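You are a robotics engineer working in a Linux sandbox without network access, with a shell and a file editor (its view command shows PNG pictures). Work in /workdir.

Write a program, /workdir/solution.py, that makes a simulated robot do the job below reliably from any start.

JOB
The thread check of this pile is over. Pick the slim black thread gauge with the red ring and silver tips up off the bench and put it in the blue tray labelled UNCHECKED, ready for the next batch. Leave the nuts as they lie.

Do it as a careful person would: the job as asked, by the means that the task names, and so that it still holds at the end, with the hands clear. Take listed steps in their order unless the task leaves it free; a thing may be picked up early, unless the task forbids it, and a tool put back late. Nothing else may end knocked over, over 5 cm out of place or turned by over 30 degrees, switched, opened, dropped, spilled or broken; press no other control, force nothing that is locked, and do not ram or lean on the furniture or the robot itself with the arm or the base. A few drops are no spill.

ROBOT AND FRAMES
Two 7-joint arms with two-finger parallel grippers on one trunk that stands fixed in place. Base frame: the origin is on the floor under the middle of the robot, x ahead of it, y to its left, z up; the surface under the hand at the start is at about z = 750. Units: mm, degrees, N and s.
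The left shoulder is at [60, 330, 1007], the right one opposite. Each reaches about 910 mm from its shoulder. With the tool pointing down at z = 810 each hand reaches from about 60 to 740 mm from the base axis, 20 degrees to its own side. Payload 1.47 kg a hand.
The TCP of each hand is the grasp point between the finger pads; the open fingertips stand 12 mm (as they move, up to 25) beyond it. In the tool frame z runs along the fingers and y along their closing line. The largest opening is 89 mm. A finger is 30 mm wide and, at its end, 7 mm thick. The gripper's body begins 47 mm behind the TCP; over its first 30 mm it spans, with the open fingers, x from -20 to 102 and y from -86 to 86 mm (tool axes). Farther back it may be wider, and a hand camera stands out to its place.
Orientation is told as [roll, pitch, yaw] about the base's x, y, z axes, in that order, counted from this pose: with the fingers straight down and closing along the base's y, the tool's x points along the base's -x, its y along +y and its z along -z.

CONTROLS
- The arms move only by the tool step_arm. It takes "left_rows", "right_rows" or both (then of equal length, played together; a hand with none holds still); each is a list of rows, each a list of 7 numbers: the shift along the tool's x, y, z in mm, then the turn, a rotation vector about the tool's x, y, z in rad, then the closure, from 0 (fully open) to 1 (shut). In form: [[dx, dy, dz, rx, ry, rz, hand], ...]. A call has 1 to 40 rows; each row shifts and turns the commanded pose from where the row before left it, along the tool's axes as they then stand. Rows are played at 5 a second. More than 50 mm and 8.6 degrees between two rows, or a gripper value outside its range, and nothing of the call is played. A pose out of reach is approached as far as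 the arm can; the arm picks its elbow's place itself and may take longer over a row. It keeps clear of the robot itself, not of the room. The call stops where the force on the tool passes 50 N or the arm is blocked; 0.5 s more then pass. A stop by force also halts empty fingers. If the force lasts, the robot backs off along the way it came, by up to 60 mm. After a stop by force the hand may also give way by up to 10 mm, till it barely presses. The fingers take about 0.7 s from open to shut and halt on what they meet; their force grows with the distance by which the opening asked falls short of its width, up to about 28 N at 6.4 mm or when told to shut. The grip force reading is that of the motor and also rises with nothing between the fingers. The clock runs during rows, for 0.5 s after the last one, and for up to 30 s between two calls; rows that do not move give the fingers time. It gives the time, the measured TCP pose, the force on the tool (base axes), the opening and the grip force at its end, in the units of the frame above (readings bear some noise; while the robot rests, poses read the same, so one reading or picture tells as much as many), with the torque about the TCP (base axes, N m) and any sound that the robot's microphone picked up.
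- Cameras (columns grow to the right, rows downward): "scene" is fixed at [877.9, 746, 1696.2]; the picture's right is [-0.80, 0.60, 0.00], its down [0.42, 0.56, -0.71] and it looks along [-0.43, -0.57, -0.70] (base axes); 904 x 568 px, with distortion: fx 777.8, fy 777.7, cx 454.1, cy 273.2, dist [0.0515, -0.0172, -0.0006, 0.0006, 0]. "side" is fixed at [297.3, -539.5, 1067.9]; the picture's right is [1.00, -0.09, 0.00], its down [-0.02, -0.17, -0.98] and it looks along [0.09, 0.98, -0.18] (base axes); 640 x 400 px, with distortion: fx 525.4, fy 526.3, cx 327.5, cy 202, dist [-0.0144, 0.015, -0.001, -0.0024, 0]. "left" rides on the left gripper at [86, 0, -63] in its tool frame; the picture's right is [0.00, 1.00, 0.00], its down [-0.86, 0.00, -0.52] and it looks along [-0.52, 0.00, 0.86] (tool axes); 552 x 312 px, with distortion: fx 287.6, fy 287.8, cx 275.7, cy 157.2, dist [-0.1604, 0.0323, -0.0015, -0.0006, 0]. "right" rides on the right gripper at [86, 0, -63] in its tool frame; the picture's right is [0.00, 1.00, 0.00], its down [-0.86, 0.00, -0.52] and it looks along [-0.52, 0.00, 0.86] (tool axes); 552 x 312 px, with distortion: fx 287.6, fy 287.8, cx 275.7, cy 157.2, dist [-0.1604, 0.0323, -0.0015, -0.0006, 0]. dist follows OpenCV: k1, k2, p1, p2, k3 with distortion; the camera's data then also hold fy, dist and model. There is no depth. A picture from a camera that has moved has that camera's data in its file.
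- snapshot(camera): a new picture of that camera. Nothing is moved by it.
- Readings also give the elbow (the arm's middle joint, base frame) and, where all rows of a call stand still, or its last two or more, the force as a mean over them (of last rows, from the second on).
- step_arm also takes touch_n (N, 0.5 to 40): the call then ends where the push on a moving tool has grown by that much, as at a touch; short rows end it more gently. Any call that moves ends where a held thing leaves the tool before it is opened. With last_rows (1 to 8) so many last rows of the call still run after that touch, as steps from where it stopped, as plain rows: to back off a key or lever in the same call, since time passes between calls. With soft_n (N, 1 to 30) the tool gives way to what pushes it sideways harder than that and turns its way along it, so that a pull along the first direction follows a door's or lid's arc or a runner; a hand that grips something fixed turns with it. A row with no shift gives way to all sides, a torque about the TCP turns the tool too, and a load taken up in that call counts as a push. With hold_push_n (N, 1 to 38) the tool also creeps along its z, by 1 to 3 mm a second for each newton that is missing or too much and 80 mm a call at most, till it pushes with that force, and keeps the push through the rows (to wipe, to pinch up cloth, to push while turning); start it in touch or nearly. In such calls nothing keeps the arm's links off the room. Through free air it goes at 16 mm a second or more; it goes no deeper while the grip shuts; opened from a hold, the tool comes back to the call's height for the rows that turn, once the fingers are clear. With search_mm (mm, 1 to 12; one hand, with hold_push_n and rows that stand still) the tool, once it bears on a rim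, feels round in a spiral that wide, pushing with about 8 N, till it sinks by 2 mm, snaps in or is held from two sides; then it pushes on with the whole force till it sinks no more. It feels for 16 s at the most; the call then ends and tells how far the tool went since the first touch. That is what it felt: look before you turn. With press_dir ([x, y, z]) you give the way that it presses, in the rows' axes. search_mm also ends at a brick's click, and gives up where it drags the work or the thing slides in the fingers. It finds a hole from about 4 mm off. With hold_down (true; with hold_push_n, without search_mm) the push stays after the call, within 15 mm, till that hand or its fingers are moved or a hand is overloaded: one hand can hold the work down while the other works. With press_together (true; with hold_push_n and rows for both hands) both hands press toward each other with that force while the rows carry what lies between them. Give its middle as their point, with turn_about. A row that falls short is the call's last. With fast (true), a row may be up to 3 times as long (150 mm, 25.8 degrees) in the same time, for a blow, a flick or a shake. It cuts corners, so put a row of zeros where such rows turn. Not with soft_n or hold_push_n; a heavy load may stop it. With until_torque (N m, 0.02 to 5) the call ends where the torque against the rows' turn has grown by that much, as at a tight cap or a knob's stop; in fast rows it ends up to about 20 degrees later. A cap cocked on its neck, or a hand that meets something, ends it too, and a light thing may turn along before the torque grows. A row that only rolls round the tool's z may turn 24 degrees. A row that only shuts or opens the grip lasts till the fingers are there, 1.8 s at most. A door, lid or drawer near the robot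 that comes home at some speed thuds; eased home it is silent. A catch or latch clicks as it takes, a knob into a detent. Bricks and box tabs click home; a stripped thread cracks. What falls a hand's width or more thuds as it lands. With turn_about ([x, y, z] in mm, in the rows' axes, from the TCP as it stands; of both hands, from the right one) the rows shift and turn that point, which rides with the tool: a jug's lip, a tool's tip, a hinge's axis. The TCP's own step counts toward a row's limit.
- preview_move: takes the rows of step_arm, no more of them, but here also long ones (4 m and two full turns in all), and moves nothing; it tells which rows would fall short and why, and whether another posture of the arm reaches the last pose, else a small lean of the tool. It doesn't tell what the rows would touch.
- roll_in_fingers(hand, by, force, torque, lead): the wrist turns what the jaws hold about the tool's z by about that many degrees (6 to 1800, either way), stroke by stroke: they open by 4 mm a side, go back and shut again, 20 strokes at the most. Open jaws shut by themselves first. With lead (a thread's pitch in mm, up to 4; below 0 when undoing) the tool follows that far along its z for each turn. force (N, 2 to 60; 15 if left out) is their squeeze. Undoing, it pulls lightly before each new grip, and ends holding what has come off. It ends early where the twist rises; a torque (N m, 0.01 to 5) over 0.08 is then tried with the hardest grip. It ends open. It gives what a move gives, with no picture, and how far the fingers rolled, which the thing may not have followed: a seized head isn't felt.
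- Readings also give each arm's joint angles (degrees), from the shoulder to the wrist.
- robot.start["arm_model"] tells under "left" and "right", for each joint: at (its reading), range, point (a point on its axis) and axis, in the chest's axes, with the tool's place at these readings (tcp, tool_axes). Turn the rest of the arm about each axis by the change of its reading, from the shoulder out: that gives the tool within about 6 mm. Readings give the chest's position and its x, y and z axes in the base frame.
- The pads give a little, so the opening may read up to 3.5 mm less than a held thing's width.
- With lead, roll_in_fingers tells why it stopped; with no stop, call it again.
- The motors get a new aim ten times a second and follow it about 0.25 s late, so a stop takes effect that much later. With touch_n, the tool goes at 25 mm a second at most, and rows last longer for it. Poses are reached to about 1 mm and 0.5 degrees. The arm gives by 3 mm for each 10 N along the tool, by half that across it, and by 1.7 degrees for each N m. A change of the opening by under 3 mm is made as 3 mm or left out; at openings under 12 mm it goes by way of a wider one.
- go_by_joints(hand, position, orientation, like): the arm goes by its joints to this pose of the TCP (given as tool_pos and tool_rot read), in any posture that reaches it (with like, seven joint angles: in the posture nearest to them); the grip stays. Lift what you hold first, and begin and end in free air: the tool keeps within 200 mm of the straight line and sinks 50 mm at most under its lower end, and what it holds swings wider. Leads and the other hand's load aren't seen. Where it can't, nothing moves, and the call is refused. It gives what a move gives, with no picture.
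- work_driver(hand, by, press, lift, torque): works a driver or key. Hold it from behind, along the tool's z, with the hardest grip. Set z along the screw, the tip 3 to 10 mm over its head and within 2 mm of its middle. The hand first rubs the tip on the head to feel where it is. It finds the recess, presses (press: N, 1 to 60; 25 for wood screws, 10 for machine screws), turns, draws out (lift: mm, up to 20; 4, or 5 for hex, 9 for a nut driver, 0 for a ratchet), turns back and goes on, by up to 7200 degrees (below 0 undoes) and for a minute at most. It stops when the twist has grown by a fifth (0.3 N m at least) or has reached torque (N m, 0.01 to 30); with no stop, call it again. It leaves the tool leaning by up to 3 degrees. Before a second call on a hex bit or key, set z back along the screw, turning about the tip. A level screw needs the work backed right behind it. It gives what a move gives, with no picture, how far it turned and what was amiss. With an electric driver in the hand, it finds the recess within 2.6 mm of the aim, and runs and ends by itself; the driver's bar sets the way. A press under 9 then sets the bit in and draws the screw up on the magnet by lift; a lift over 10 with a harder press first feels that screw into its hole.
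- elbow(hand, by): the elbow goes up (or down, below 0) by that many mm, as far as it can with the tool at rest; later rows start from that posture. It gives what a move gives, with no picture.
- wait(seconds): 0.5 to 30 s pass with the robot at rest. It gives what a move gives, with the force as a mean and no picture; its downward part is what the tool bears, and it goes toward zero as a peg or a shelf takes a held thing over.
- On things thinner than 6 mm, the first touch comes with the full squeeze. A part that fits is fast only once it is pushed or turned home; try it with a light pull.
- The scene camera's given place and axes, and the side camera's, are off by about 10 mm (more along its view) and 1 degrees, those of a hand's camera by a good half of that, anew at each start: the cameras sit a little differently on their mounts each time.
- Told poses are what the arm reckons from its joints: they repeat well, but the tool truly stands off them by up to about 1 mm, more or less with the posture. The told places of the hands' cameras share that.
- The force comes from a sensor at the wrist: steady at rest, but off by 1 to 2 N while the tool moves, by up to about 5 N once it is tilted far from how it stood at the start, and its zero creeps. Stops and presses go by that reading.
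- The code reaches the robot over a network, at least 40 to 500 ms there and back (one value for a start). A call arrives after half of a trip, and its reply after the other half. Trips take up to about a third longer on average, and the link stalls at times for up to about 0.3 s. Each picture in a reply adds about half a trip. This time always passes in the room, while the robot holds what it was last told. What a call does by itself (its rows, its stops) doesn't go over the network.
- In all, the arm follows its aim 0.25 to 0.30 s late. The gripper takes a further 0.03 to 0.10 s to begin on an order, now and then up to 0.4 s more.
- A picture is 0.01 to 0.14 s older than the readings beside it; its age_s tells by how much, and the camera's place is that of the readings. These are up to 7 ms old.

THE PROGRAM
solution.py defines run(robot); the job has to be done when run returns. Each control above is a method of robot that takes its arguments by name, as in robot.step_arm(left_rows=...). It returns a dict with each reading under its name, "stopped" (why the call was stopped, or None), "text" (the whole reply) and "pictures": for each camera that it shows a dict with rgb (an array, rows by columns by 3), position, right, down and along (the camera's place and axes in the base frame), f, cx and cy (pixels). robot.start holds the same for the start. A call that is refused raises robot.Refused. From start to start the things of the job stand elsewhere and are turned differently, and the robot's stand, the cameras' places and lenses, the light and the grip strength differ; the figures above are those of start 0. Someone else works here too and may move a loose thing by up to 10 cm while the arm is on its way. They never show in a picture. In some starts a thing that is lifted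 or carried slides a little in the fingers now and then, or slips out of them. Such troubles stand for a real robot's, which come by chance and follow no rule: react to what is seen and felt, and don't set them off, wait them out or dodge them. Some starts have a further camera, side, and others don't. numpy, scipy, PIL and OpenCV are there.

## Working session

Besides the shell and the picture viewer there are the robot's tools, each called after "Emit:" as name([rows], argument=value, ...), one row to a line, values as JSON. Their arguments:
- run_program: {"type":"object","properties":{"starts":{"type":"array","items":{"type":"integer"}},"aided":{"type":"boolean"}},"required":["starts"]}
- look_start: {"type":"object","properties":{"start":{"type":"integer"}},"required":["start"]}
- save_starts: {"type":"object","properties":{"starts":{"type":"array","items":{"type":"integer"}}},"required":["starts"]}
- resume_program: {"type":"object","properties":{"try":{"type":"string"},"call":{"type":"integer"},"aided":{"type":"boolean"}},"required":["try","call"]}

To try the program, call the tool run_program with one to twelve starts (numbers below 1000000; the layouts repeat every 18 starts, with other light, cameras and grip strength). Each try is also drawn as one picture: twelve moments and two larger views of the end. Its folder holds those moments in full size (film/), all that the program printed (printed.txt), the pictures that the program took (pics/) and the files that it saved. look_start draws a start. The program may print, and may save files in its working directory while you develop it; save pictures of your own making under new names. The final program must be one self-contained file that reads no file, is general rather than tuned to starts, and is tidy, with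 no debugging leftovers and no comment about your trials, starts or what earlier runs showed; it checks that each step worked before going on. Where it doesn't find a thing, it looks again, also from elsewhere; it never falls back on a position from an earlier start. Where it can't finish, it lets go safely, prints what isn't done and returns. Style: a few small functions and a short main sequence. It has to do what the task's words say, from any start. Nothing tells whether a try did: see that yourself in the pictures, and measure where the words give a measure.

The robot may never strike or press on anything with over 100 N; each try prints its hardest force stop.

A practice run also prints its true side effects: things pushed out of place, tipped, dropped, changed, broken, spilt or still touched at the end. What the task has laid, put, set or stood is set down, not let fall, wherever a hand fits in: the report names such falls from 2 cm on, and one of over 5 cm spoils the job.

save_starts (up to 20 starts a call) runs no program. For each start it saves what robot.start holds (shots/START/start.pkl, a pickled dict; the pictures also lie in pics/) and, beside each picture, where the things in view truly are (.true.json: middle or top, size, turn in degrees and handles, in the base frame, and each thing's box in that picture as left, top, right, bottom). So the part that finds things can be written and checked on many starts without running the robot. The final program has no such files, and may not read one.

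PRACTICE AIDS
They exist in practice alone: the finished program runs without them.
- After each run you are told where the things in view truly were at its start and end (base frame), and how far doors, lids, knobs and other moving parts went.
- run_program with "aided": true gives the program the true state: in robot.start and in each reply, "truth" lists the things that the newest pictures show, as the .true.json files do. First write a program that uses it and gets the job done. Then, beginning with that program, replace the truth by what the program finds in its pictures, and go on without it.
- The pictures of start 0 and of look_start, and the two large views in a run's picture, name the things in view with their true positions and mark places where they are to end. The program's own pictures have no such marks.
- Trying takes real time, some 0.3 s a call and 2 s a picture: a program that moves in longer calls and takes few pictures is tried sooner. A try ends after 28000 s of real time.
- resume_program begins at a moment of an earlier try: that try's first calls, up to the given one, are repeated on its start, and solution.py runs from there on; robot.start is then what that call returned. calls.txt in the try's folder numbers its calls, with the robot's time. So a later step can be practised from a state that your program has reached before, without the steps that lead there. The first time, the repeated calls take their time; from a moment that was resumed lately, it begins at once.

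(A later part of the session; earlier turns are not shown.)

```bash
cd /workdir && cat dev/core.py
```

```text
"""Put the thread gauge into the blue tray labelled UNCHECKED.

Lengths are in mm and angles in degrees, in the base frame unless told otherwise.
"""
from collections import namedtuple

import cv2
import numpy as np
from scipy import ndimage, optimize
from scipy.spatial.transform import Rotation

BENCH = 750.0
WORK_AREA = ((230, 900), (-700, 700))   # x and y limits of the search

GAUGE_Z = BENCH + 6
RING_OFFSET = 25.0                      # from the red ring to the gauge's middle
RIM_Z = BENCH + 40
TRAY_RIM = (93.0, 63.0)                 # half sizes
TRAY_FLOOR = (75.0, 45.0)
LABEL = "UNCHECKED"

REACH = 700.0
WRIST_RANGE = 135.0
FINGERTIP = 25.0
AJAR, SHUT = 0.68, 1.0
GRIP_WIDTH = (4.0, 14.0)
HOVER_Z, SURVEY_Z, HIGH_Z = BENCH + 118, BENCH + 160, BENCH + 270
LOOKOUTS = ((590, 130), (560, -120), (400, -160), (420, 100), (520, 380), (500, -400))
ROUNDS = 8
FINGERS_DOWN = Rotation.from_euler("y", 180, degrees=True)

Thing = namedtuple("Thing", "score xy yaw pic")


class NotDone(Exception):
    """The job cannot be finished."""


# ---------------------------------------------------------------- geometry

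def unit(angle):
    return np.stack([np.cos(np.radians(angle)), np.sin(np.radians(angle))], -1)


def heading(vector):
    return np.degrees(np.arctan2(vector[1], vector[0]))


def wrap(angle, period):
    return (angle + period / 2) % period - period / 2


def distance(a, b):
    return np.linalg.norm(np.asarray(a)[..., :2] - np.asarray(b)[..., :2], axis=-1)


def grid(xs, ys):
    return np.stack(np.meshgrid(xs, ys, indexing="ij"), -1)


def placed(points, xy, yaw):
    """Points given along and across a thing, in the base frame."""
    return xy + points[..., :1] * unit(yaw) + points[..., 1:] * unit(yaw + 90)


def outside_by(points, half_size, xy=0.0, yaw=0.0, corner=18.0):
    """Signed distance of points from the outline of a rounded rectangle."""
    local = (points - xy) @ np.array([unit(yaw), unit(yaw + 90)]).T
    over = np.abs(local) - half_size + corner
    return np.linalg.norm(np.maximum(over, 0), axis=-1) + np.minimum(over.max(-1), 0) - corner


# ---------------------------------------------------------------- seeing

def colours(pic, xy, z):
    """The picture's colours at a grid of places; black where they are out of view."""
    ray = np.dstack([xy, np.broadcast_to(z, xy.shape[:2])]) - pic["position"]
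    depth = np.maximum(ray @ pic["along"], 1e-3)
    x, y = ray @ pic["right"] / depth, ray @ pic["down"] / depth
    k1, k2, p1, p2, k3 = pic.get("dist", np.zeros(5))
    r2 = x * x + y * y
    gain = 1 + r2 * (k1 + r2 * (k2 + r2 * k3))
    u = pic["cx"] + pic["f"] * (x * gain + 2 * p1 * x * y + p2 * (r2 + 2 * x * x))
    v = pic["cy"] + pic.get("fy", pic["f"]) * (y * gain + 2 * p2 * x * y + p1 * (r2 + 2 * y * y))
    u, v = (np.where(r2 < 2.5, w, -9).astype(np.float32) for w in (u, v))
    return cv2.remap(np.ascontiguousarray(pic["rgb"]), u, v, cv2.INTER_LINEAR).astype(np.float32)


def work_grid(spacing):
    return grid(*(np.arange(*limits, spacing) for limits in WORK_AREA))


def blueness(rgb):
    """From -1 (not the trays' blue) to 1."""
    return np.clip((rgb[..., 2] - rgb[..., 1] - 40) / 20, -1, 1)


def is_mat(rgb):
    return (rgb[..., 1] > 1.1 * rgb[..., 0] + 5) & (rgb[..., 1] > 0.9 * rgb[..., 2])


def peaks(values, spacing, least, count):
    """Indices of the highest local maxima."""
    found = np.argwhere((values == ndimage.maximum_filter(values, spacing)) & (values > least))
    return sorted(map(tuple, found), key=lambda i: -values[i])[:count]


def redness(rgb):
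    return rgb[..., 0] - rgb[..., 1]


def gauge_model():
    """A grid over the gauge, and for each cell its colour and the share that the gauge covers."""
    cells = grid(np.arange(-50, 50.1, 1.25), np.arange(-11.25, 11.3, 1.25))
    along, across = cells[..., 0], np.abs(cells[..., 1])
    paint = np.zeros(along.shape + (4,))
    paint[(abs(along) < 44.5) & (across < 3)] = 150, 155, 155, 1
    paint[(abs(along) < 31) & (across < 5.1)] = 18, 18, 18, 1
    paint[(along > -21) & (along < 29) & (across < 2)] = 75, 75, 75, 1
    paint[(abs(along + RING_OFFSET) < 1.5) & (across < 5.1)] = 180, 50, 40, 1
    return cells, ndimage.gaussian_filter(paint, (0.9, 0.9, 0))


GAUGE_CELLS, GAUGE_PAINT = gauge_model()


def gauge_likeness(pic, ring, yaw):
    """From 0 to 1: how like the picture is to a gauge drawn over the background at this place."""
    seen = colours(pic, placed(GAUGE_CELLS, ring + RING_OFFSET * unit(yaw), yaw), GAUGE_Z)
    left, right = seen[:, :2].mean(1, keepdims=True), seen[:, -2:].mean(1, keepdims=True)
    ground = left + (right - left) * np.linspace(0, 1, seen.shape[1])[:, None]
    drawn = GAUGE_PAINT[..., :3] - GAUGE_PAINT[..., 3:] * ground
    seen, drawn = (ndimage.gaussian_filter(a, (1.5, 1, 0)) for a in (seen - ground, drawn))
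    agreement = [2 * (a * b).sum() / ((a * a).sum() + (b * b).sum())
                 for a, b in zip(np.array_split(seen, [16, 40, 65]), np.array_split(drawn, [16, 40, 65]))]
    return (np.mean(agreement) + min(agreement)) / 2


def gauges_in(pic):
    """Red spots with a black handle and silver tips on them, the likeliest first."""
    cells = work_grid(1.5)
    red = redness(colours(pic, cells, GAUGE_Z)).clip(-5)
    spots = ndimage.gaussian_filter(red, 1.2) - ndimage.grey_opening(ndimage.gaussian_filter(red, 1.2), 9)
    found = []
    for i in peaks(spots, 13, 10, 15):
        yaw = max(range(0, 360, 5), key=lambda a: gauge_likeness(pic, cells[i], a))
        guess = np.array([*cells[i], yaw])
        fit = optimize.minimize(lambda p: -gauge_likeness(pic, p[:2], p[2]), guess, method="Nelder-Mead",
                                bounds=[(g - w, g + w) for g, w in zip(guess, (5, 5, 15))],
                                options=dict(initial_simplex=guess + 1.5 * np.eye(4, 3), xatol=0.2, fatol=0.01))
        found.append(Thing(-fit.fun * min(spots[i] / 28, 1), fit.x[:2] + RING_OFFSET * unit(fit.x[2]), fit.x[2], pic))
    return sorted((g for g in found if g.score > 0.4), key=lambda g: -g.score)


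def trays_in(pic, spacing=3.0):
    """Blue outlines of the tray's size, the best first; the score is the share of the rim seen."""
    cells = work_grid(spacing)
    rgb = colours(pic, cells, RIM_Z)
    blue = blueness(rgb) * rgb.any(-1)
    window = grid(*[np.arange(-42, 43) * spacing] * 2)
    yaws = np.arange(0, 180, 3)
    scores = []
    for yaw in yaws:
        edge = outside_by(window, TRAY_RIM, yaw=yaw)
        band = -edge * np.exp(-(edge / 9) ** 2)
        band = band.clip(0) / band.clip(0).sum() - band.clip(None, 0) / band.clip(None, 0).sum()
        scores.append(cv2.filter2D(blue, -1, band.astype(np.float32) / 2, borderType=cv2.BORDER_CONSTANT))
    best, turn = np.max(scores, 0), np.argmax(scores, 0)
    return [Thing(best[i], cells[i], yaws[turn[i]], pic) for i in peaks(best, 41, 0.35, 6)]


def crowded_side(thing):
    """The direction in which other things stand nearest to it, blue walls above all."""
    around = grid(*[np.arange(-99, 100, 2.0)] * 2)
    radius = np.linalg.norm(around, axis=-1)
    rgb = colours(thing.pic, thing.xy + around, BENCH)
    clutter = ((blueness(rgb) > 0) + 0.2 * ~is_mat(rgb)) * rgb.any(-1) * (radius < 100)
    return heading(np.tensordot(clutter / (radius + 20) ** 2, around, 2))


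def strokes(ink):
    """What changes from letter to letter along a line of text."""
    ink = ndimage.gaussian_filter(ink.astype(np.float32), (1.5, 1.2))
    return ink - ndimage.gaussian_filter1d(ink, 6, axis=1)


def lettering(word, width):
    ink = cv2.putText(np.zeros((120, 900), np.uint8), word, (20, 90), cv2.FONT_HERSHEY_SIMPLEX, 3, 255, 8)
    x, y, w, h = cv2.boundingRect(ink)
    return strokes(np.pad(cv2.resize(ink[y:y + h, x:x + w], (width, 16), interpolation=cv2.INTER_AREA), 2))


def squared_up(image, mask):
    """Each label-sized patch of the mask, cut from the image and stretched to 136 x 48 cells."""
    patches, count = ndimage.label(ndimage.binary_opening(ndimage.binary_fill_holes(mask), iterations=3))
    for patch in range(1, count + 1):
        y, x = np.nonzero(patches == patch)
        if 2500 < len(x) < 12000:
            corners = [np.argmin(x + y), np.argmax(x - y), np.argmax(x + y), np.argmin(x - y)]
            warp = cv2.getPerspectiveTransform(np.float32([x[corners], y[corners]]).T.copy(),
                                               np.float32([(0, 0), (136, 0), (136, 48), (0, 48)]))
            yield cv2.warpPerspective(image, warp, (136, 48))


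def labels_on(tray):
    """Pictures of the pale patches on the tray's two long inner walls."""
    down, along = np.moveaxis(grid(np.arange(-40, 40, 0.5), np.arange(-60, 60, 0.5)), -1, 0)
    for yaw in (tray.yaw, tray.yaw + 180):
        wall = placed(np.dstack([along, 48 - 0.2 * down]), tray.xy, yaw)
        red, green, blue = np.moveaxis(colours(tray.pic, wall, BENCH + 25 - down), -1, 0)
        for paleness in (0.42, 0.55, 0.72):
            yield from squared_up(green, (red > paleness * blue) & (blue > 90))


def label_likeness(tray, word=LABEL):
    """How well the writing in the tray matches the word, from 0 to 1."""
    return max((cv2.matchTemplate(strokes(-label[9:-9, 5:-5]), lettering(word, width), cv2.TM_CCOEFF_NORMED).max()
                for label in labels_on(tray) for width in range(106, 122, 2)), default=0.0)


# ---------------------------------------------------------------- moving

class Arm:
    """One arm, with its fingers kept pointing down."""

    def __init__(self, robot, side):
        self.robot, self.side, self.state = robot, side, robot.start
        self.sign = 1 if side == "left" else -1
        self.shoulder = np.array(robot.start["arm_model"][side]["point"][0][:2])
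        self.closure, self.parked, self.camera_error = 0.0, False, 0.0

    def reading(self, name):
        return np.array(self.state[f"{self.side}_{name}"])

    def span(self, xy):
        return distance(xy, self.shoulder)

    def outward(self, xy):
        return heading(xy - self.shoulder)

    def wrist_at(self, xy, yaw):
        """The last joint's angle with the hand at this place and the elbow up."""
        return wrap(180 + self.sign * (yaw - self.outward(xy)), 360)

    def yaw_for(self, xy, yaw, period=180):
        """Of the yaws that are alike, the nearest that keeps the wrist off its stops at xy."""
        here, now = self.reading("tool_pos")[:2], self.reading("tool_rot")[2]
        turns = wrap(yaw - now, period) + period * np.arange(-2, 3)
        wrist = self.reading("joint angles")[6] + self.sign * (turns - self.outward(xy) + self.outward(here))
        return now + turns[np.argmin(abs(turns) + 20 * (abs(wrist) - WRIST_RANGE).clip(0))]

    def swing(self, xy, yaw):
        """Go high above the bench by the joints, into the elbow-up posture that keeps them off their stops."""
        self.rise(SURVEY_Z)
        xy = self.shoulder + min(self.span(xy), 580) * unit(self.outward(xy))
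        yaw = self.yaw_for(xy, yaw)
        like = [-self.sign * self.outward(xy), 10, 0, 90, 0, 80, self.wrist_at(xy, yaw)]
        try:
            self.state = self.robot.go_by_joints(hand=self.side, position=[*map(float, xy), HIGH_Z],
                                                 orientation=[0, 0, float(wrap(yaw, 360))], like=[*map(float, like)])
        except self.robot.Refused:
            self.move(xy, HIGH_Z, yaw)
        self.parked = False

    def play(self, rows, **options):
        for i in range(0, len(rows), 40):
            self.state = self.robot.step_arm(**{f"{self.side}_rows": rows[i:i + 40]}, **options)
            if self.state["stopped"]:
                break

    def move(self, xy=None, z=None, yaw=None, step=40.0, **options):
        """Go in a straight line, by `step` mm a row, keeping what is left out; whether the hand got there."""
        here, angles = self.reading("tool_pos"), self.reading("tool_rot")
        goal = [*(here[:2] if xy is None else xy), here[2] if z is None else z]
        upright = [0, 0, angles[2] if yaw is None else yaw]
        count = int(max(np.linalg.norm(goal - here) / step, abs(upright[2] - angles[2]) / 8)) + 1
        path = np.linspace(here, goal, count + 1)
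        frames = Rotation.from_euler("xyz", np.linspace(angles, upright, count + 1), degrees=True) * FINGERS_DOWN
        back = frames[:-1].inv()
        rows = np.column_stack([back.apply(np.diff(path, axis=0)), (back * frames[1:]).as_rotvec(),
                                np.full(count, self.closure)])
        self.play(rows.tolist(), **options)
        return (not self.state["stopped"] and np.linalg.norm(self.reading("tool_pos") - goal) < 10
                and abs(wrap(self.reading("tool_rot")[2] - upright[2], 360)) < 8)

    def lower_to_touch(self, z):
        """Go down till the hand meets something, slowly near the fingertip height z; the height reached."""
        close = z + FINGERTIP + 12
        if self.reading("tool_pos")[2] < close or self.move(z=close, step=4, touch_n=3):
            self.move(z=z + FINGERTIP - 10, step=2, touch_n=2.5)
        return self.reading("tool_pos")[2] - FINGERTIP

    def ease_and_grip(self, rise, closure):
        """Come off the surface a little, then work the fingers."""
        self.play([[0, 0, -rise, 0, 0, 0, self.closure]] + [[0] * 6 + [self.closure]] * 2 + [[0] * 6 + [closure]] * 3)
        self.closure = closure

    def holds(self):
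        return self.closure == SHUT and GRIP_WIDTH[0] < self.reading("finger_gap") < GRIP_WIDTH[1]

    def rise(self, z):
        if self.reading("tool_pos")[2] < z - 3:
            self.move(z=z, step=20)

    def park(self):
        if not self.parked:
            self.swing(self.shoulder + 420 * unit(40 * self.sign), 130 * self.sign)
            self.parked = True

    def look(self):
        return snapshot(self.robot, self.side)

    def survey(self, xy):
        """A picture from high above, with this place in its middle."""
        yaw = self.yaw_for(xy, 90)
        self.swing(xy - 85 * unit(yaw), yaw)
        return self.look()

    def calibrate(self, pic):
        """Find how far to the side the hand's camera sees things, by where it sees the two fingers."""
        tool, yaw = self.reading("tool_pos"), self.reading("tool_rot")[2]
        across, shifts = np.arange(-45, 45.1, 0.5), np.arange(-12, 12.1, 0.5)
        rgb = colours(pic, placed(grid(np.arange(-8, 8.0), across), tool[:2], yaw), tool[2] - FINGERTIP + 3)
        dark = ((rgb.max(-1) < 75) & (np.ptp(rgb, axis=-1) < 22)).mean(0)
        edge = abs(across - shifts[:, None]) - self.reading("finger_gap") / 2
        self.camera_error = shifts[np.argmax((np.sign(edge) * (abs(edge) < 5)) @ dark)]

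    def place_of(self, thing):
        """Where a thing that the hand's camera has just seen truly is."""
        return thing.xy - self.camera_error * unit(self.reading("tool_rot")[2] + 90)


def snapshot(robot, camera):
    return robot.snapshot(camera=camera)["pictures"][camera]


def arm_for(arms, *places):
    """The arm that best reaches all the places, else the first of them; the other is taken out of its way."""
    def effort(arm):
        spans = arm.span(places)
        return spans[0] > REACH, spans.max() > REACH, spans.max() + 120 * arm.parked

    arm, other = sorted(arms, key=effort)
    other.park()
    return arm


# ---------------------------------------------------------------- looking for things

def close_look(arm, guess, detect, z, back=0.0, step=40.0):
    """Hover in line with a thing, following it till it is found where it was expected."""
    for _ in range(4):
        yaw = arm.yaw_for(guess.xy, guess.yaw)
        xy = guess.xy - back * unit(yaw)
        if arm.span(guess.xy) > REACH + 15 or not arm.move(xy, z, yaw, step):
            return None
        seen = near(guess, detect(arm.look()))
        if not seen or distance(seen.xy, guess.xy) < 20 and abs(wrap(seen.yaw - guess.yaw, 180)) < 10:
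            return seen
        guess = seen
    return None


def near(guess, things):
    """The best of the things that may be the guessed one, even if that has been moved."""
    return next((thing for thing in things if distance(thing.xy, guess.xy) < 150), None)


def sightings(robot, arms, detect, least):
    """Likely places of a thing within reach: in the present views, then from above each part of the bench."""
    def best_in(pics):
        things = sorted((thing for pic in pics for thing in detect(pic)), key=lambda thing: -thing.score)
        things = [t for t in things if t.score > least and min(arm.span(t.xy) for arm in arms) < REACH + 15]
        return [t for i, t in enumerate(things) if all(distance(t.xy, u.xy) > 60 for u in things[:i])][:3]

    yield from best_in([snapshot(robot, camera) for camera in ("scene", "left", "right")])
    for xy in np.array(LOOKOUTS, float):
        yield from best_in([arm_for(arms, xy).survey(xy), snapshot(robot, "scene")])


def tray_views(arm, tray):
    """The tray as it was seen, then from nearer by and from either side."""
    yield tray
    for side in (45, -45):
        yaw = arm.yaw_for(tray.xy, tray.yaw)
        arm.move(placed(np.array([0, side]), tray.xy, yaw), HOVER_Z, yaw)
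        pic = arm.look()
        tray = near(tray, trays_in(pic)) or tray._replace(pic=pic)
        yield tray


def find_tray(robot, arms):
    for guess in sightings(robot, arms, trays_in, 0.65):
        arm = arm_for(arms, guess.xy)
        arm.swing(guess.xy, guess.yaw)
        tray = close_look(arm, guess, trays_in, SURVEY_Z, back=45)
        if tray and any(label_likeness(view) > 0.45 for view in tray_views(arm, tray)):
            return tray
    raise NotDone(f"no tray labelled {LABEL} was found within reach")


def find_gauge(robot, arms, tray):
    for guess in sightings(robot, arms, gauges_in, 0.4):
        arm = arm_for(arms, guess.xy, tray.xy)
        if distance(arm.reading("tool_pos"), guess.xy) > 60:
            arm.swing(guess.xy, guess.yaw)
        gauge = close_look(arm, guess, gauges_in, SURVEY_Z)
        if gauge:
            return arm, gauge
    raise NotDone("the gauge was not found within reach")


def lies_in(gauge, tray):
    """Whether the gauge's picture shows it on the floor of the tray."""
    tray = near(tray, trays_in(gauge.pic))
    ends = placed(np.array([[-44.5, 0], [44.5, 0]]), gauge.xy, gauge.yaw)
    return bool(tray) and outside_by(ends, TRAY_FLOOR, tray.xy, tray.yaw, 8).max() < 12


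def bare_spot(arms, arm, gauge, tray):
    """The clearest patch of mat that both arms reach, between the gauge and the tray."""
    middle = np.array([(gauge.xy[0] + tray.xy[0]) / 2 - 30, 0])
    cells = work_grid(2.0)
    mat = ndimage.binary_closing(is_mat(colours(arm.survey(middle), cells, BENCH)))
    room = 2.0 * ndimage.distance_transform_edt(np.pad(mat, 1))[1:-1, 1:-1]
    room[np.max([a.span(cells) for a in arms], 0) > REACH - 20] = 0
    best = np.unravel_index(np.argmax(room.clip(0, 110) - 0.05 * distance(cells, middle)), room.shape)
    if room[best] < 55:
        raise NotDone("no arm reaches both the gauge and the tray, and there is no room to pass it on")
    return cells[best]


# ---------------------------------------------------------------- the job

def pick_up(arm, gauge):
    """Grip the gauge across the middle of its handle and lift it; whether it came along."""
    arm.closure = AJAR
    gauge = close_look(arm, gauge, gauges_in, HOVER_Z)
    if not gauge:
        return False
    arm.calibrate(gauge.pic)
    if not arm.move(arm.place_of(gauge), yaw=arm.yaw_for(gauge.xy, gauge.yaw)):
        return False
    hemmed_in = arm.lower_to_touch(BENCH) > BENCH + 7
    if not hemmed_in:
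        arm.ease_and_grip(1.0, SHUT)
        hemmed_in = arm.reading("finger_gap") > GRIP_WIDTH[1]
        if not arm.holds():
            arm.ease_and_grip(0.0, AJAR)
    arm.rise(HOVER_Z)
    if hemmed_in:
        draw_clear(arm, gauge)
    return arm.holds()


def draw_clear(arm, gauge):
    """Unless it has moved meanwhile, reach in from the free side and slide the gauge out under the fingertips."""
    seen = close_look(arm, gauge, gauges_in, SURVEY_Z)
    if not seen or distance(seen.xy, gauge.xy) > 12:
        return
    xy, facing = arm.place_of(seen), crowded_side(seen)
    arm.closure = SHUT
    if (arm.move(xy - 28 * unit(facing), yaw=arm.yaw_for(xy, facing, 360))
            and arm.move(z=BENCH + 16 + FINGERTIP, step=4, touch_n=3)):
        arm.move(xy - 4 * unit(facing), step=3, touch_n=5)
        arm.lower_to_touch(BENCH + 9)
        arm.play([[3, 0, 0, 0, 0, 0, SHUT]] * 14, hold_push_n=4)
    arm.rise(HOVER_Z)


def set_down(arm, xy, yaw, floor):
    """Lower the gauge till it touches and let go, unless it meets something well above the floor."""
    if arm.move(xy, HOVER_Z, arm.yaw_for(xy, yaw), step=25) and arm.holds():
        if arm.lower_to_touch(floor) < floor + 28:
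            arm.ease_and_grip(1.5, AJAR)
    arm.rise(HOVER_Z)


def put_in_tray(arm, tray):
    """Carry the gauge over and lay it along the tray's floor; the tray as last seen, or None if it is lost."""
    for z in (HOVER_Z, SURVEY_Z, SURVEY_Z):
        seen = arm.holds() and close_look(arm, tray, trays_in, z, back=45, step=25)
        if seen:
            tray = seen
            set_down(arm, arm.place_of(tray), tray.yaw, BENCH + 3)
    return None if arm.holds() else tray


def let_go(arm):
    """Leave the hand empty, ajar and above everything on the bench."""
    if arm.holds():
        arm.lower_to_touch(BENCH)
        arm.ease_and_grip(1.5, AJAR)
    arm.rise(HOVER_Z)
    arm.closure = AJAR
    arm.rise(SURVEY_Z)


def do_job(robot, arms):
    tray = None
    for _ in range(ROUNDS):
        tray = tray or find_tray(robot, arms)
        arm, gauge = find_gauge(robot, arms, tray)
        if lies_in(gauge, tray):
            return
        stopover = bare_spot(arms, arm, gauge, tray) if arm.span(tray.xy) > REACH else None
        if pick_up(arm, gauge):
            if stopover is None:
                tray = put_in_tray(arm, tray)
            if arm.holds():
                set_down(arm, gauge.xy if stopover is None else stopover, gauge.yaw, BENCH)
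        let_go(arm)
    raise NotDone("every attempt to move the gauge failed")


def run(robot):
    arms = [Arm(robot, "left"), Arm(robot, "right")]
    try:
        do_job(robot, arms)
        print("The gauge lies in the UNCHECKED tray.")
    except (NotDone, robot.Refused) as trouble:
        print(f"Not done, the gauge is not in the UNCHECKED tray: {trouble}")
    for arm in arms:
        let_go(arm)
```

```bash
cd /workdir && ls dev runs | head -120 && cat dev/build.sh dev/brief.sh dev/logger.py dev/x_inject.py dev/x_a.py
```

```text
dev:
a.py
b.py
brief.sh
build.sh
c.py
core.py
d.py
logger.py
mont.py
motion.py
o.png
t1.py
t2.py
t3.py
t4.py
t5.py
t6.py
t7.py
t8.py
trays.pkl
util.py
v1.py
vision.py
x_a.py
x_inject.py
x_stage.py
x_views.py

runs:
002_start0
003_start0
003_start1
003_start15
003_start2
003_start3
003_start4
003_start5
003_start6
003_start7
003_start8
006_start18
006_start21
006_start27
006_start28
006_start29
006_start30
007_start10020
007_start1009
007_start11022
007_start12023
007_start2010
007_start3011
007_start4012
007_start5013
007_start6014
007_start7016
007_start8017
007_start9019
008_start3011
009_start3011
009_start360
009_start363
009_start368
009_start372
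009_start375
010_start0
011_start0
011_start1
011_start2
011_start4
011_start5
011_start6
012_start1
012_start10
012_start12
012_start5
012_start7
012_start9
013_start18
013_start19
013_start20
013_start22
013_start24
013_start25
013_start30
cd /workdir; (cat dev/core.py; echo; echo '_WRAPPED="gauges_in trays_in label_likeness crowded_side lies_in bare_spot pick_up find_tray find_gauge draw_clear".split()'; cat dev/logger.py; [ -n "$1" ] && cat "$1") > solution.py; python -c "import solution"
grep -v "snapshot\|-> \[\]" runs/$1/log.txt | sed -E 's/STOP (.{50}).*/STOP \1/; s/F \[[^]]*\] //; s/\.[0-9]([],])/\1/g; s/, / /g' | cut -c1-${2:-125}


# ---- development logging only
_core_run = run
_LOG = []
def _log(*a):
    with open("log.txt", "a") as f:
        f.write(" ".join(str(x) for x in a) + "\n")
def _fmt(v):
    if isinstance(v, Thing): return f"T({v.score:.2f} {np.round(v.xy,1)} {v.yaw:.0f})"
    if isinstance(v, Arm): return v.side
    if isinstance(v, (list, tuple)): return "[" + ", ".join(_fmt(x) for x in v) + "]"
    if isinstance(v, (float, np.ndarray)): return str(np.round(v, 2))
    return str(v)[:40]
def _wrap(name):
    f = globals()[name]
    def g(*a, **k):
        r = f(*a, **k); _log("  ", name, "->", _fmt(r)); return r
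    globals()[name] = g
for _n in _WRAPPED:
    if _n in globals(): _wrap(_n)
class _Robot:
    def __init__(s, r): s._r, s._k = r, {}
    def __getattr__(s, n):
        f = getattr(s._r, n)
        if n not in ("step_arm", "snapshot", "go_by_joints"): return f
        def g(**k):
            r = f(**k)
            if n != "snapshot":
                h = k.get("hand") or ("left" if "left_rows" in k else "right")
                _log(r["time"], h, len(k.get(h + "_rows", [])) or "SWING", r[h + "_tool_pos"], r[h + "_tool_rot"], "F", r[h + "_force"], "gap", r[h + "_finger_gap"], "J", [round(x) for x in r[h + "_joint angles"]], "STOP " + r["stopped"][:130] if r["stopped"] else "")
                for l in r["text"].split("\n"):
                    if not l.startswith(("left_", "right_", "time", "chest", "stopped")) and "joints allow" not in l: _log("   EXTRA", l[:200])
            else: _log(r.get("time"), n, k.get("camera"))
            for x in r.get("truth", []):
                if x["name"] in ("thread gauge", "unchecked nuts tray"):
                    v = (x["centre"], x["yaw"], x["tilt"])
                    if s._k.get(x["name"]) != v: _log("      truth", x["name"], v)
                    s._k[x["name"]] = v
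            return r
        return g
def run(robot):
    _core_run(_Robot(robot))

import os, re
_N = int(re.findall(r"start(\d+)", "start0" + os.getcwd())[-1])
def _truth(robot, arm, name):
    for cam in (arm.side, "scene"):
        for x in robot.snapshot(camera=cam)["truth"]:
            if x["name"] == name: return x
def _push(robot, arms, direction, length):
    g = [x for x in robot.start["truth"] if x["name"] == "thread gauge"][0]
    xy = np.array(g["centre"][:2]); arm = arms[0]; arms[1].park()
    arm.swing(xy, 70)
    arm.closure = SHUT
    arm.move(xy, SURVEY_Z, arm.yaw_for(xy, 0, 360))
    arm.lower_to_touch(BENCH + 9)
    n = int(length / 3)
    arm.play([[-3 * float(np.cos(np.radians(direction))), 3 * float(np.sin(np.radians(direction))), 0, 0, 0, 0, SHUT]] * n, hold_push_n=4)
    arm.rise(SURVEY_Z)
    _log("STAGED", _truth(robot, arm, "thread gauge")["centre"])
    arm.closure = 0.0
    arm.move(z=SURVEY_Z + 20)
    arm.park()
_put = put_in_tray
_DROP = []
def put_in_tray(arm, tray):
    if _DROP:
        along, across, turn = _DROP.pop(0)
        here = arm.reading("tool_pos")[:2]
        yaw = tray.yaw if unit(tray.yaw) @ (here - tray.xy) > 0 else tray.yaw + 180
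        if unit(yaw + 90) @ (here - tray.xy) < 0: across = -across
        t = _truth(arm.robot, arm, "unchecked nuts tray")
        xy = placed(np.array([along, across]), np.array(t["centre"][:2]), yaw)
        arm.move(xy, HOVER_Z, arm.yaw_for(xy, yaw + turn), step=25)
        arm.play([[0] * 6 + [0.75]] * 3 + [[0] * 6 + [1.0]] * 4)
        g = _truth(arm.robot, arm, "thread gauge")
        _log("DROPPED", g and (g["centre"], g["yaw"], g["tilt"]), "tray", t["centre"], t["yaw"])
    return _put(arm, tray)
def run(robot):
    robot = _Robot(robot)
    arms = [Arm(robot, "left"), Arm(robot, "right")]
    kind, *args = _CASES[_N]
    if kind == "push": _push(robot, arms, *args)
    if kind == "drop": _DROP.append(args)
    try: do_job(robot, arms); print("ok")
    except NotDone as e: print(e)
    for arm in arms: let_go(arm)

import os, re
_N = int(re.findall(r"start(\d+)", "start0" + os.getcwd())[-1])
def _truth(robot, arm, name):
    for cam in (arm.side, "scene"):
        for x in robot.snapshot(camera=cam)["truth"]:
            if x["name"] == name: return x
def _push(robot, arms, direction, length):
    g = [x for x in robot.start["truth"] if x["name"] == "thread gauge"][0]
    xy = np.array(g["centre"][:2]); arm = arms[0]; arms[1].park()
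    arm.swing(xy, 70)
    arm.closure = SHUT
    arm.move(xy, SURVEY_Z, arm.yaw_for(xy, 0, 360))
    arm.lower_to_touch(BENCH + 9)
    n = int(length / 3)
    arm.play([[-3 * float(np.cos(np.radians(direction))), 3 * float(np.sin(np.radians(direction))), 0, 0, 0, 0, SHUT]] * n, hold_push_n=4)
    arm.rise(SURVEY_Z)
    _log("STAGED", _truth(robot, arm, "thread gauge")["centre"])
    arm.closure = 0.0
    arm.move(z=SURVEY_Z + 20)
    arm.park()
_put = put_in_tray
_DROP = []
def put_in_tray(arm, tray):
    if _DROP:
        along, across, turn = _DROP.pop(0)
        here = arm.reading("tool_pos")[:2]
        yaw = tray.yaw if unit(tray.yaw) @ (here - tray.xy) > 0 else tray.yaw + 180
        if unit(yaw + 90) @ (here - tray.xy) < 0: across = -across
        t = _truth(arm.robot, arm, "unchecked nuts tray")
        xy = placed(np.array([along, across]), np.array(t["centre"][:2]), yaw)
        arm.move(xy, HOVER_Z, arm.yaw_for(xy, yaw + turn), step=25)
        arm.play([[0] * 6 + [0.75]] * 3 + [[0] * 6 + [1.0]] * 4)
        g = _truth(arm.robot, arm, "thread gauge")
        _log("DROPPED", g and (g["centre"], g["yaw"], g["tilt"]), "tray", t["centre"], t["yaw"])
    return _put(arm, tray)
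def run(robot):
    robot = _Robot(robot)
    arms = [Arm(robot, "left"), Arm(robot, "right")]
    kind, *args = _CASES[_N]
    if kind == "push": _push(robot, arms, *args)
    if kind == "drop": _DROP.append(args)
    try: do_job(robot, arms); print("ok")
    except NotDone as e: print(e)
    for arm in arms: let_go(arm)
_put2 = put_in_tray
_once = [1]
def put_in_tray(arm, tray):
    kind, *args = _CASES[_N]
    if _once and kind == "shift":
        _once.pop()
        tray = tray._replace(xy=placed(np.array(args, float), tray.xy, arm.yaw_for(tray.xy, tray.yaw)))
    if _once and kind == "lay":
        _once.pop()
        along, across, turn, shove = args
        here = arm.reading("tool_pos")[:2]
        yaw = tray.yaw if unit(tray.yaw) @ (here - tray.xy) > 0 else tray.yaw + 180
        sign = 1 if unit(yaw + 90) @ (here - tray.xy) > 0 else -1
        t = _truth(arm.robot, arm, "unchecked nuts tray")
        xy = placed(np.array([along, sign * across]), np.array(t["centre"][:2]), yaw)
        arm.move(xy, HOVER_Z, arm.yaw_for(xy, yaw + turn), step=25)
        arm.lower_to_touch(BENCH); arm.ease_and_grip(1, 0.8); arm.rise(HOVER_Z); arm.closure = SHUT
        if shove:
            f = yaw - sign * 90
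            arm.move(xy - 12 * unit(f), yaw=arm.yaw_for(xy, f, 360)); arm.lower_to_touch(BENCH + 9)
            arm.play([[-3, 0, 0, 0, 0, 0, SHUT]] * (shove // 3), hold_push_n=4); arm.rise(HOVER_Z)
        arm.play([[0] * 6 + [1.0]] * 4)
        g = _truth(arm.robot, arm, "thread gauge"); t = _truth(arm.robot, arm, "unchecked nuts tray")
        _log("DROPPED", g and (g["centre"], g["yaw"], g["tilt"]), "tray", t["centre"], t["yaw"])
    return _put2(arm, tray)
_CASES = {18: ("shift", 95, 0), 19: ("shift", -95, 0), 20: ("shift", 60, 75), 22: ("lay", 0, 90, 90, 0), 25: ("lay", 118, 0, 0, 0), 24: ("lay", 0, 92, 0, 27), 30: ("lay", 0, 38, 90, 0)}
```

```bash
cd /workdir && bash dev/brief.sh 013_start24 150 | tail -70 | head -60; cat dev/mont.py; ls runs/013_start24/pics | wc -l; ls runs/013_start22/pics | grep png | tr '\n' ' '
```

```text
66.2 left 5 [548 2 865] [0 0 -111] gap 0.0 J [54 30 -24 96 14 57 94] 
      truth unchecked nuts tray ([521 -71 772] -21 0)
67.8 left 4 [549 2 866] [0 -0 -111] gap 0.0 J [54 30 -24 95 14 57 93] 
DROPPED ([549 -10 754] -111 90) tray [521 -71 772] -21.0
70.0 left 3 [549 3 910] [-0 0 -111] gap 28.0 J [54 28 -25 92 12 63 95] 
   gauges_in -> [T(0.56 [556.8  12] 158)]
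   gauges_in -> [T(0.72 [550.4 -14] 159)]
74.8 left 12 [551 -14 910] [0 -0 159] gap 28.0 J [42 28 -8 89 4 64 11] 
   gauges_in -> [T(0.42 [547.5  -8] 159)]
   find_gauge -> [left T(0.42 [547.5  -8] 159)]
   trays_in -> [T(0.55 [506. -70.] 159)]
   lies_in -> False
77.0 left 2 [546 -9 868] [0 0 158] gap 28.0 J [43 29 -10 94 6 57 10] 
   pick_up -> False
78.9 left 3 [546 -9 909] [0 0 158] gap 28.0 J [43 27 -10 91 5 62 10] 
   gauges_in -> [T(0.57 [556.7  12] 159)]
81.5 left 1 [556 12 910] [-0 0 159] gap 28.0 J [42 26 -11 92 5 62 9] 
   gauges_in -> [T(0.64 [547.1  -9] 159)]
83.2 left 1 [547 -8 909] [0 0 158] gap 28.0 J [43 27 -10 91 5 63 10] 
   gauges_in -> [T(0.41 [548.   -9] 159)]
   find_gauge -> [left T(0.41 [548.   -9] 159)]
   trays_in -> [T(0.60 [509. -70.] 159)]
   lies_in -> False
85.3 left 2 [548 -10 868] [0 -0 159] gap 28.0 J [42 30 -9 93 6 57 11] 
   pick_up -> False
87.2 left 3 [548 -9 910] [0 0 159] gap 28.0 J [42 27 -9 90 5 63 11] 
   gauges_in -> [T(0.58 [556.8  12] 159)]
90.5 left 1 [556 12 910] [-0 0 158] gap 28.0 J [41 26 -10 92 4 62 8] 
   gauges_in -> [T(0.61 [546.  -9.] 159)]
93.0 left 1 [547 -8 909] [0 0 158] gap 28.0 J [42 27 -9 91 4 62 11] 
   gauges_in -> [T(0.43 [547.8  -9] 159)]
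   find_gauge -> [left T(0.43 [547.8  -9] 159)]
   trays_in -> [T(0.58 [509. -70.] 159)]
   lies_in -> False
95.4 left 2 [547 -9 868] [0 0 158] gap 28.0 J [42 29 -8 94 5 57 10] 
   pick_up -> False
97.3 left 3 [547 -9 909] [0 0 158] gap 28.0 J [42 27 -8 91 4 63 11] 
   gauges_in -> [T(0.57 [556.7  12] 159)]
100.7 left 1 [556 12 910] [0 0 158] gap 28.0 J [40 26 -9 92 4 62 9] 
   gauges_in -> [T(0.59 [547.4  -9] 159)]
102.3 left 1 [547 -8 910] [-0 0 158] gap 28.0 J [41 27 -8 91 4 63 11] 
   gauges_in -> [T(0.41 [547.7  -9] 159)]
   find_gauge -> [left T(0.41 [547.7  -9] 159)]
   trays_in -> [T(0.60 [509. -70.] 159)]
   lies_in -> False
104.5 left 2 [547 -9 867] [0 -0 158] gap 28.0 J [43 30 -10 94 6 57 10] 
   gauges_in -> [T(0.41 [546.7  -9] 159)]
106.0 left 1 [545 -11 867] [0 -0 158] gap 28.0 J [43 30 -10 94 6 57 10] 
111.1 left 21 [545 -12 787] [0 -0 158] gap 28.0 J [42 37 -8 97 7 47 9] 
      truth unchecked nuts tray ([523 -67 772] -21 0)
113.3 left 12 [545 -12 778] [0 -0 158] gap 28.0 J [42 38 -8 97 7 46 9] STOP stopped in row 7 (left hand): the force on the too
      truth unchecked nuts tray ([524 -65 772] -21 0)
115.6 left 6 [546 -14 785] [1 0 158] gap 18.1 J [41 37 -7 97 8 46 8] 
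      truth thread gauge ([548 -10 754] -111 90)
      truth unchecked nuts tray ([526 -64 776] -22 4)
117.8 left 6 [545 -11 779] [0 0 158] gap 28.0 J [42 37 -8 97 7 46 9] 
      truth unchecked nuts tray ([526 -63 772] -22 0)
119.6 left 5 [545 -12 867] [-0 -0 158] gap 28.0 J [42 30 -9 94 5 57 11] 
121.6 left 2 [546 -8 908] [-0 -0 158] gap 28.0 J [42 27 -9 91 4 63 10] 
   draw_clear -> None
import sys,cv2,numpy as np,glob
ims=[]
for a in sys.argv[2:]:
    f=glob.glob(f'/workdir/runs/{sys.argv[1]}/pics/{a}*.png' if '/' not in a else f'/workdir/runs/{a}*.png')[0]
    im=cv2.imread(f); ims.append(cv2.resize(im,(552,312),interpolation=cv2.INTER_AREA))
while len(ims)%3 and len(ims)>3: ims.append(ims[0]*0)
cv2.imwrite('/workdir/dev/o.png',np.vstack([np.hstack(ims[i:i+3]) for i in range(0,len(ims),3)]))
112
000_left.png 000_right.png 000_scene.png 000_side.png 001_scene.png 002_left.png 003_right.png 008_right.png 009_scene.png 010_left.png 011_right.png 016_left.png 018_left.png 021_left.png 029_left.png 037_left.png 038_left.png 040_scene.png 041_left.png 042_right.png 044_left.png 045_scene.png 049_right.png 050_scene.png 052_right.png 053_scene.png 057_left.png 058_scene.png 060_left.png 061_scene.png 064_right.png 065_scene.png 
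```

```bash
cd /workdir && ls runs/013_start24/pics | grep png | tr '\n' ' '; python dev/mont.py 013_start22 037 038 041 044 057 060
```

```text
000_left.png 000_right.png 000_scene.png 000_side.png 001_scene.png 002_left.png 003_right.png 008_right.png 010_right.png 011_scene.png 012_left.png 013_right.png 018_left.png 020_left.png 028_left.png 045_left.png 046_left.png 049_scene.png 050_left.png 051_right.png 053_left.png 056_left.png 058_scene.png 059_left.png 060_right.png 062_left.png 064_left.png 067_left.png 069_scene.png 070_left.png 071_right.png 073_left.png 076_left.png 078_left.png 080_scene.png 081_left.png 082_right.png 084_left.png 086_left.png 089_left.png 099_left.png 100_scene.png 101_left.png 102_right.png 104_left.png 105_scene.png 108_right.png 110_scene.png 112_right.png 113_scene.png 116_left.png 118_scene.png 120_left.png 121_scene.png 124_right.png 125_scene.png 
```

View /workdir/dev/o.png

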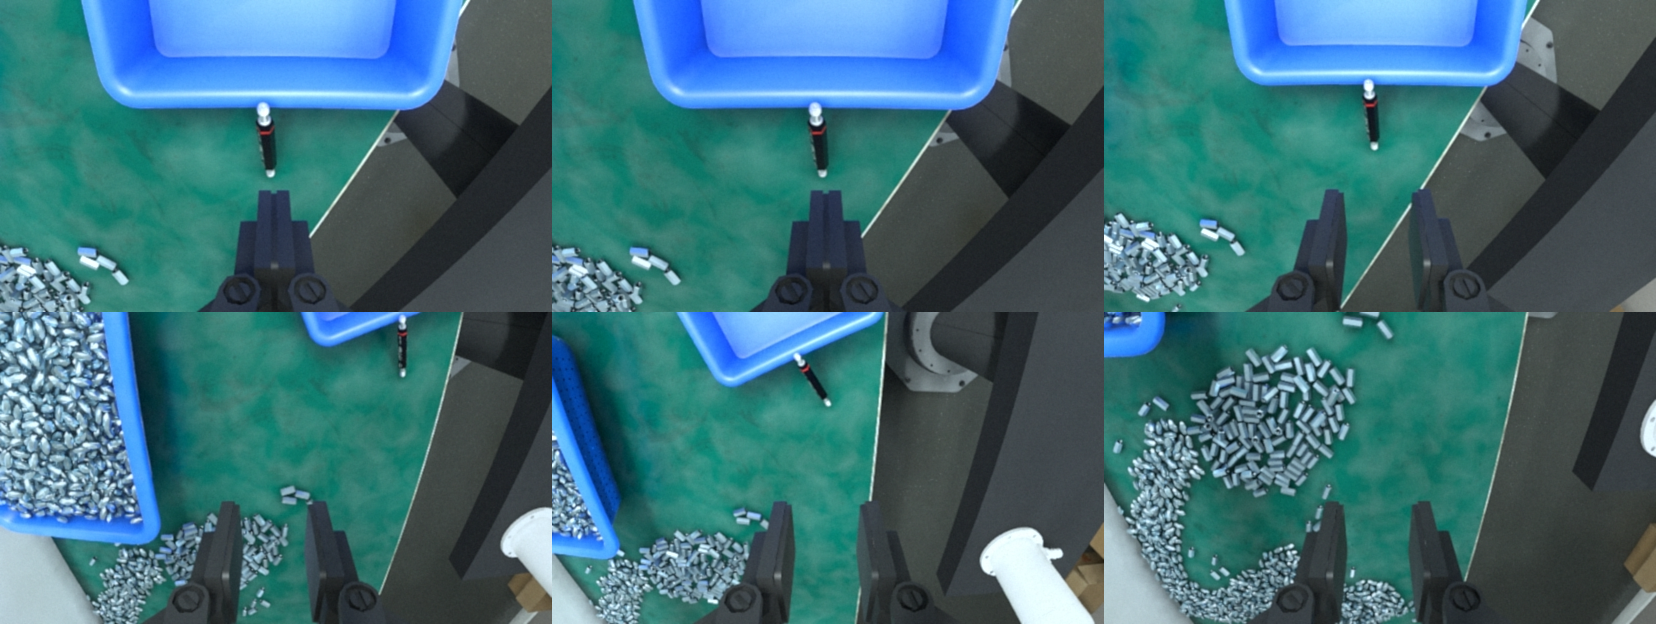

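```bash
cd /workdir && cat dev/util.py dev/t8.py dev/t7.py; ls shots | tr '\n' ' '; nproc
```

```text
import pickle,json,glob,os,numpy as np,cv2
def load(s):
    d=pickle.load(open(f'/workdir/shots/{s}/start.pkl','rb'))
    T={}
    for f in glob.glob(f'/workdir/shots/{s}/pics/*.true.json'):
        for t in json.load(open(f))['things']: T[t['name']]=t
    return d,T
def loadpic(png):
    p=json.load(open(png[:-4]+'.json'))
    for k in ('position','right','down','along','dist'): p[k]=np.array(p[k],float)
    p['rgb']=cv2.imread(png)[:,:,::-1].copy()
    return p
def project(p,X):
    X=np.asarray(X,float)-p['position']
    z=X@p['along']; x=X@p['right']/z; y=X@p['down']/z
    k1,k2,p1,p2,k3=p['dist']; r=x*x+y*y; g=1+k1*r+k2*r*r+k3*r**3
    u=x*g+2*p1*x*y+p2*(r+2*x*x); v=y*g+p1*(r+2*y*y)+2*p2*x*y
    out=np.stack([p['f']*u+p['cx'],p['fy']*v+p['cy']],-1)
    out[(z<=0)|(r>2.5)]=-1e4
    return out
def ortho(p,z,x0,x1,y0,y1,s=1.0):
    xs=np.arange(x0,x1,s); ys=np.arange(y0,y1,s)
    X=np.stack([*np.meshgrid(xs,ys,indexing='ij'),np.full((len(xs),len(ys)),z)],-1)
    uv=project(p,X).astype(np.float32)
    return cv2.remap(p['rgb'],uv[...,0],uv[...,1],cv2.INTER_CUBIC)
def unit(a): return np.array([np.cos(np.radians(a)),np.sin(np.radians(a)),0])
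def patch(p,c,a,b,na,nb,s=1.):
    i,j=np.meshgrid((np.arange(nb)-(nb-1)/2)*s,(np.arange(na)-(na-1)/2)*s,indexing='ij')
    X=np.asarray(c,float)+j[...,None]*a+i[...,None]*b
    uv=project(p,X).astype(np.float32)
    return cv2.remap(p['rgb'],uv[...,0],uv[...,1],cv2.INTER_CUBIC)
def runpics(run):
    return sorted(f for f in glob.glob(f'/workdir/runs/{run}/pics/*.png'))
import sys,os; sys.path.insert(0,'dev')
from util import load,project
import numpy as np, core as V
from multiprocessing import Pool
def job(s):
    d,T=load(s); g=np.array(T['thread gauge']['centre']); out=[]
    for c in ('scene','left','right'):
        p=d['pictures'][c]; p={**p,**{k:np.array(p[k]) for k in ('position','right','down','along','dist')}}
        uv=project(p,g+np.outer([-45,45],[*V.unit(78),0])); h,w=p['rgb'].shape[:2]
        vis=(uv>3).all() and (uv<[w-3,h-3]).all()
        G=V.gauges_in(p); t=[x for x in G if V.distance(x.xy,g)<60]
        out.append((s,c,vis,np.linalg.norm(g-p['position']),t[0].score if t else 0,len(G)-len(t)))
    return out
R=sum(Pool(2).map(job,sorted(map(int,os.listdir('shots')))),[])
sc=[r for r in R if r[1]=='scene']; print('scene',[(r[0],bool(r[2]),round(float(r[4]),2)) for r in sorted(sc,key=lambda r:r[4])[:10]])
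print('hand',[(int(r[3]),round(float(r[4]),2)) for r in sorted(R,key=lambda r:r[3]) if r[1]!='scene' and r[2]][:60])
print('false',sum(r[5] for r in R))
import sys,glob,re,os,pickle; sys.path.insert(0,'dev')
from util import load,loadpic
import numpy as np, core as V, cv2
from multiprocessing import Pool
if len(sys.argv)>2: exec(open(sys.argv[2]).read())
P={'base':lambda a:a,'dark':lambda a:a*.7,'bright':lambda a:a*1.35,'warm':lambda a:a*[1.12,1,.86],'cool':lambda a:a*[.88,1,1.14],'green':lambda a:a*[.93,1.08,.93],
   'blur':lambda a:cv2.GaussianBlur(a,(0,0),1.1),'noise':lambda a:a+np.random.default_rng(0).normal(0,7,a.shape)}
def pert(p,k): return dict(p,rgb=P[k](p['rgb'].astype(np.float32)).clip(0,255).astype(np.uint8))
def job(f):
    p=loadpic(f); out=[]
    if p['position'][2]>1000: return out
    fw=p['along'][:2]/np.linalg.norm(p['along'][:2]); tcp=p['position'][:2]+86*fw
    kind=sys.argv[1]
    det=V.gauges_in if kind=='gauge' else V.trays_in
    aim=tcp+(0 if kind=='gauge' else 45)*fw
    b=[t for t in det(p) if V.distance(t.xy,aim)<25]
    if not b or kind=='label' and p['position'][2]<960: return out
    for k in P:
        q=pert(p,k); t=V.near(b[0],det(q))
        if kind=='label': out.append((k,V.label_likeness(t) if t else 0,0,f))
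        else: out.append((k,t.score if t else 0,V.distance(t.xy,b[0].xy) if t else 0,f))
    return out
fs=[f for f in sorted(glob.glob('runs/00[679]_*/pics/*.png')) if 'scene' not in f and 'side' not in f and '000_' not in f]
R=sum(Pool(2).map(job,fs),[])
for k in P:
    r=[x for x in R if x[0]==k]; w=min(r,key=lambda x:x[1])
    print(k,len(r),np.percentile([x[1] for x in r],[0,2,5,10,50]).round(2),'err',np.percentile([x[2] for x in r],[50,95,100]).round(1),w[3][5:])
0 1 10 100038 100039 100040 100041 100042 100043 100044 100045 100046 100047 100048 100049 100050 100051 100052 100053 100054 100055 11 12 13 14 15 16 17 18 19 2 20 21 22 23 24 25 26 27 28 29 3 30 31 32 33 34 35 36 37 4 5 6 7 8 9 2
```

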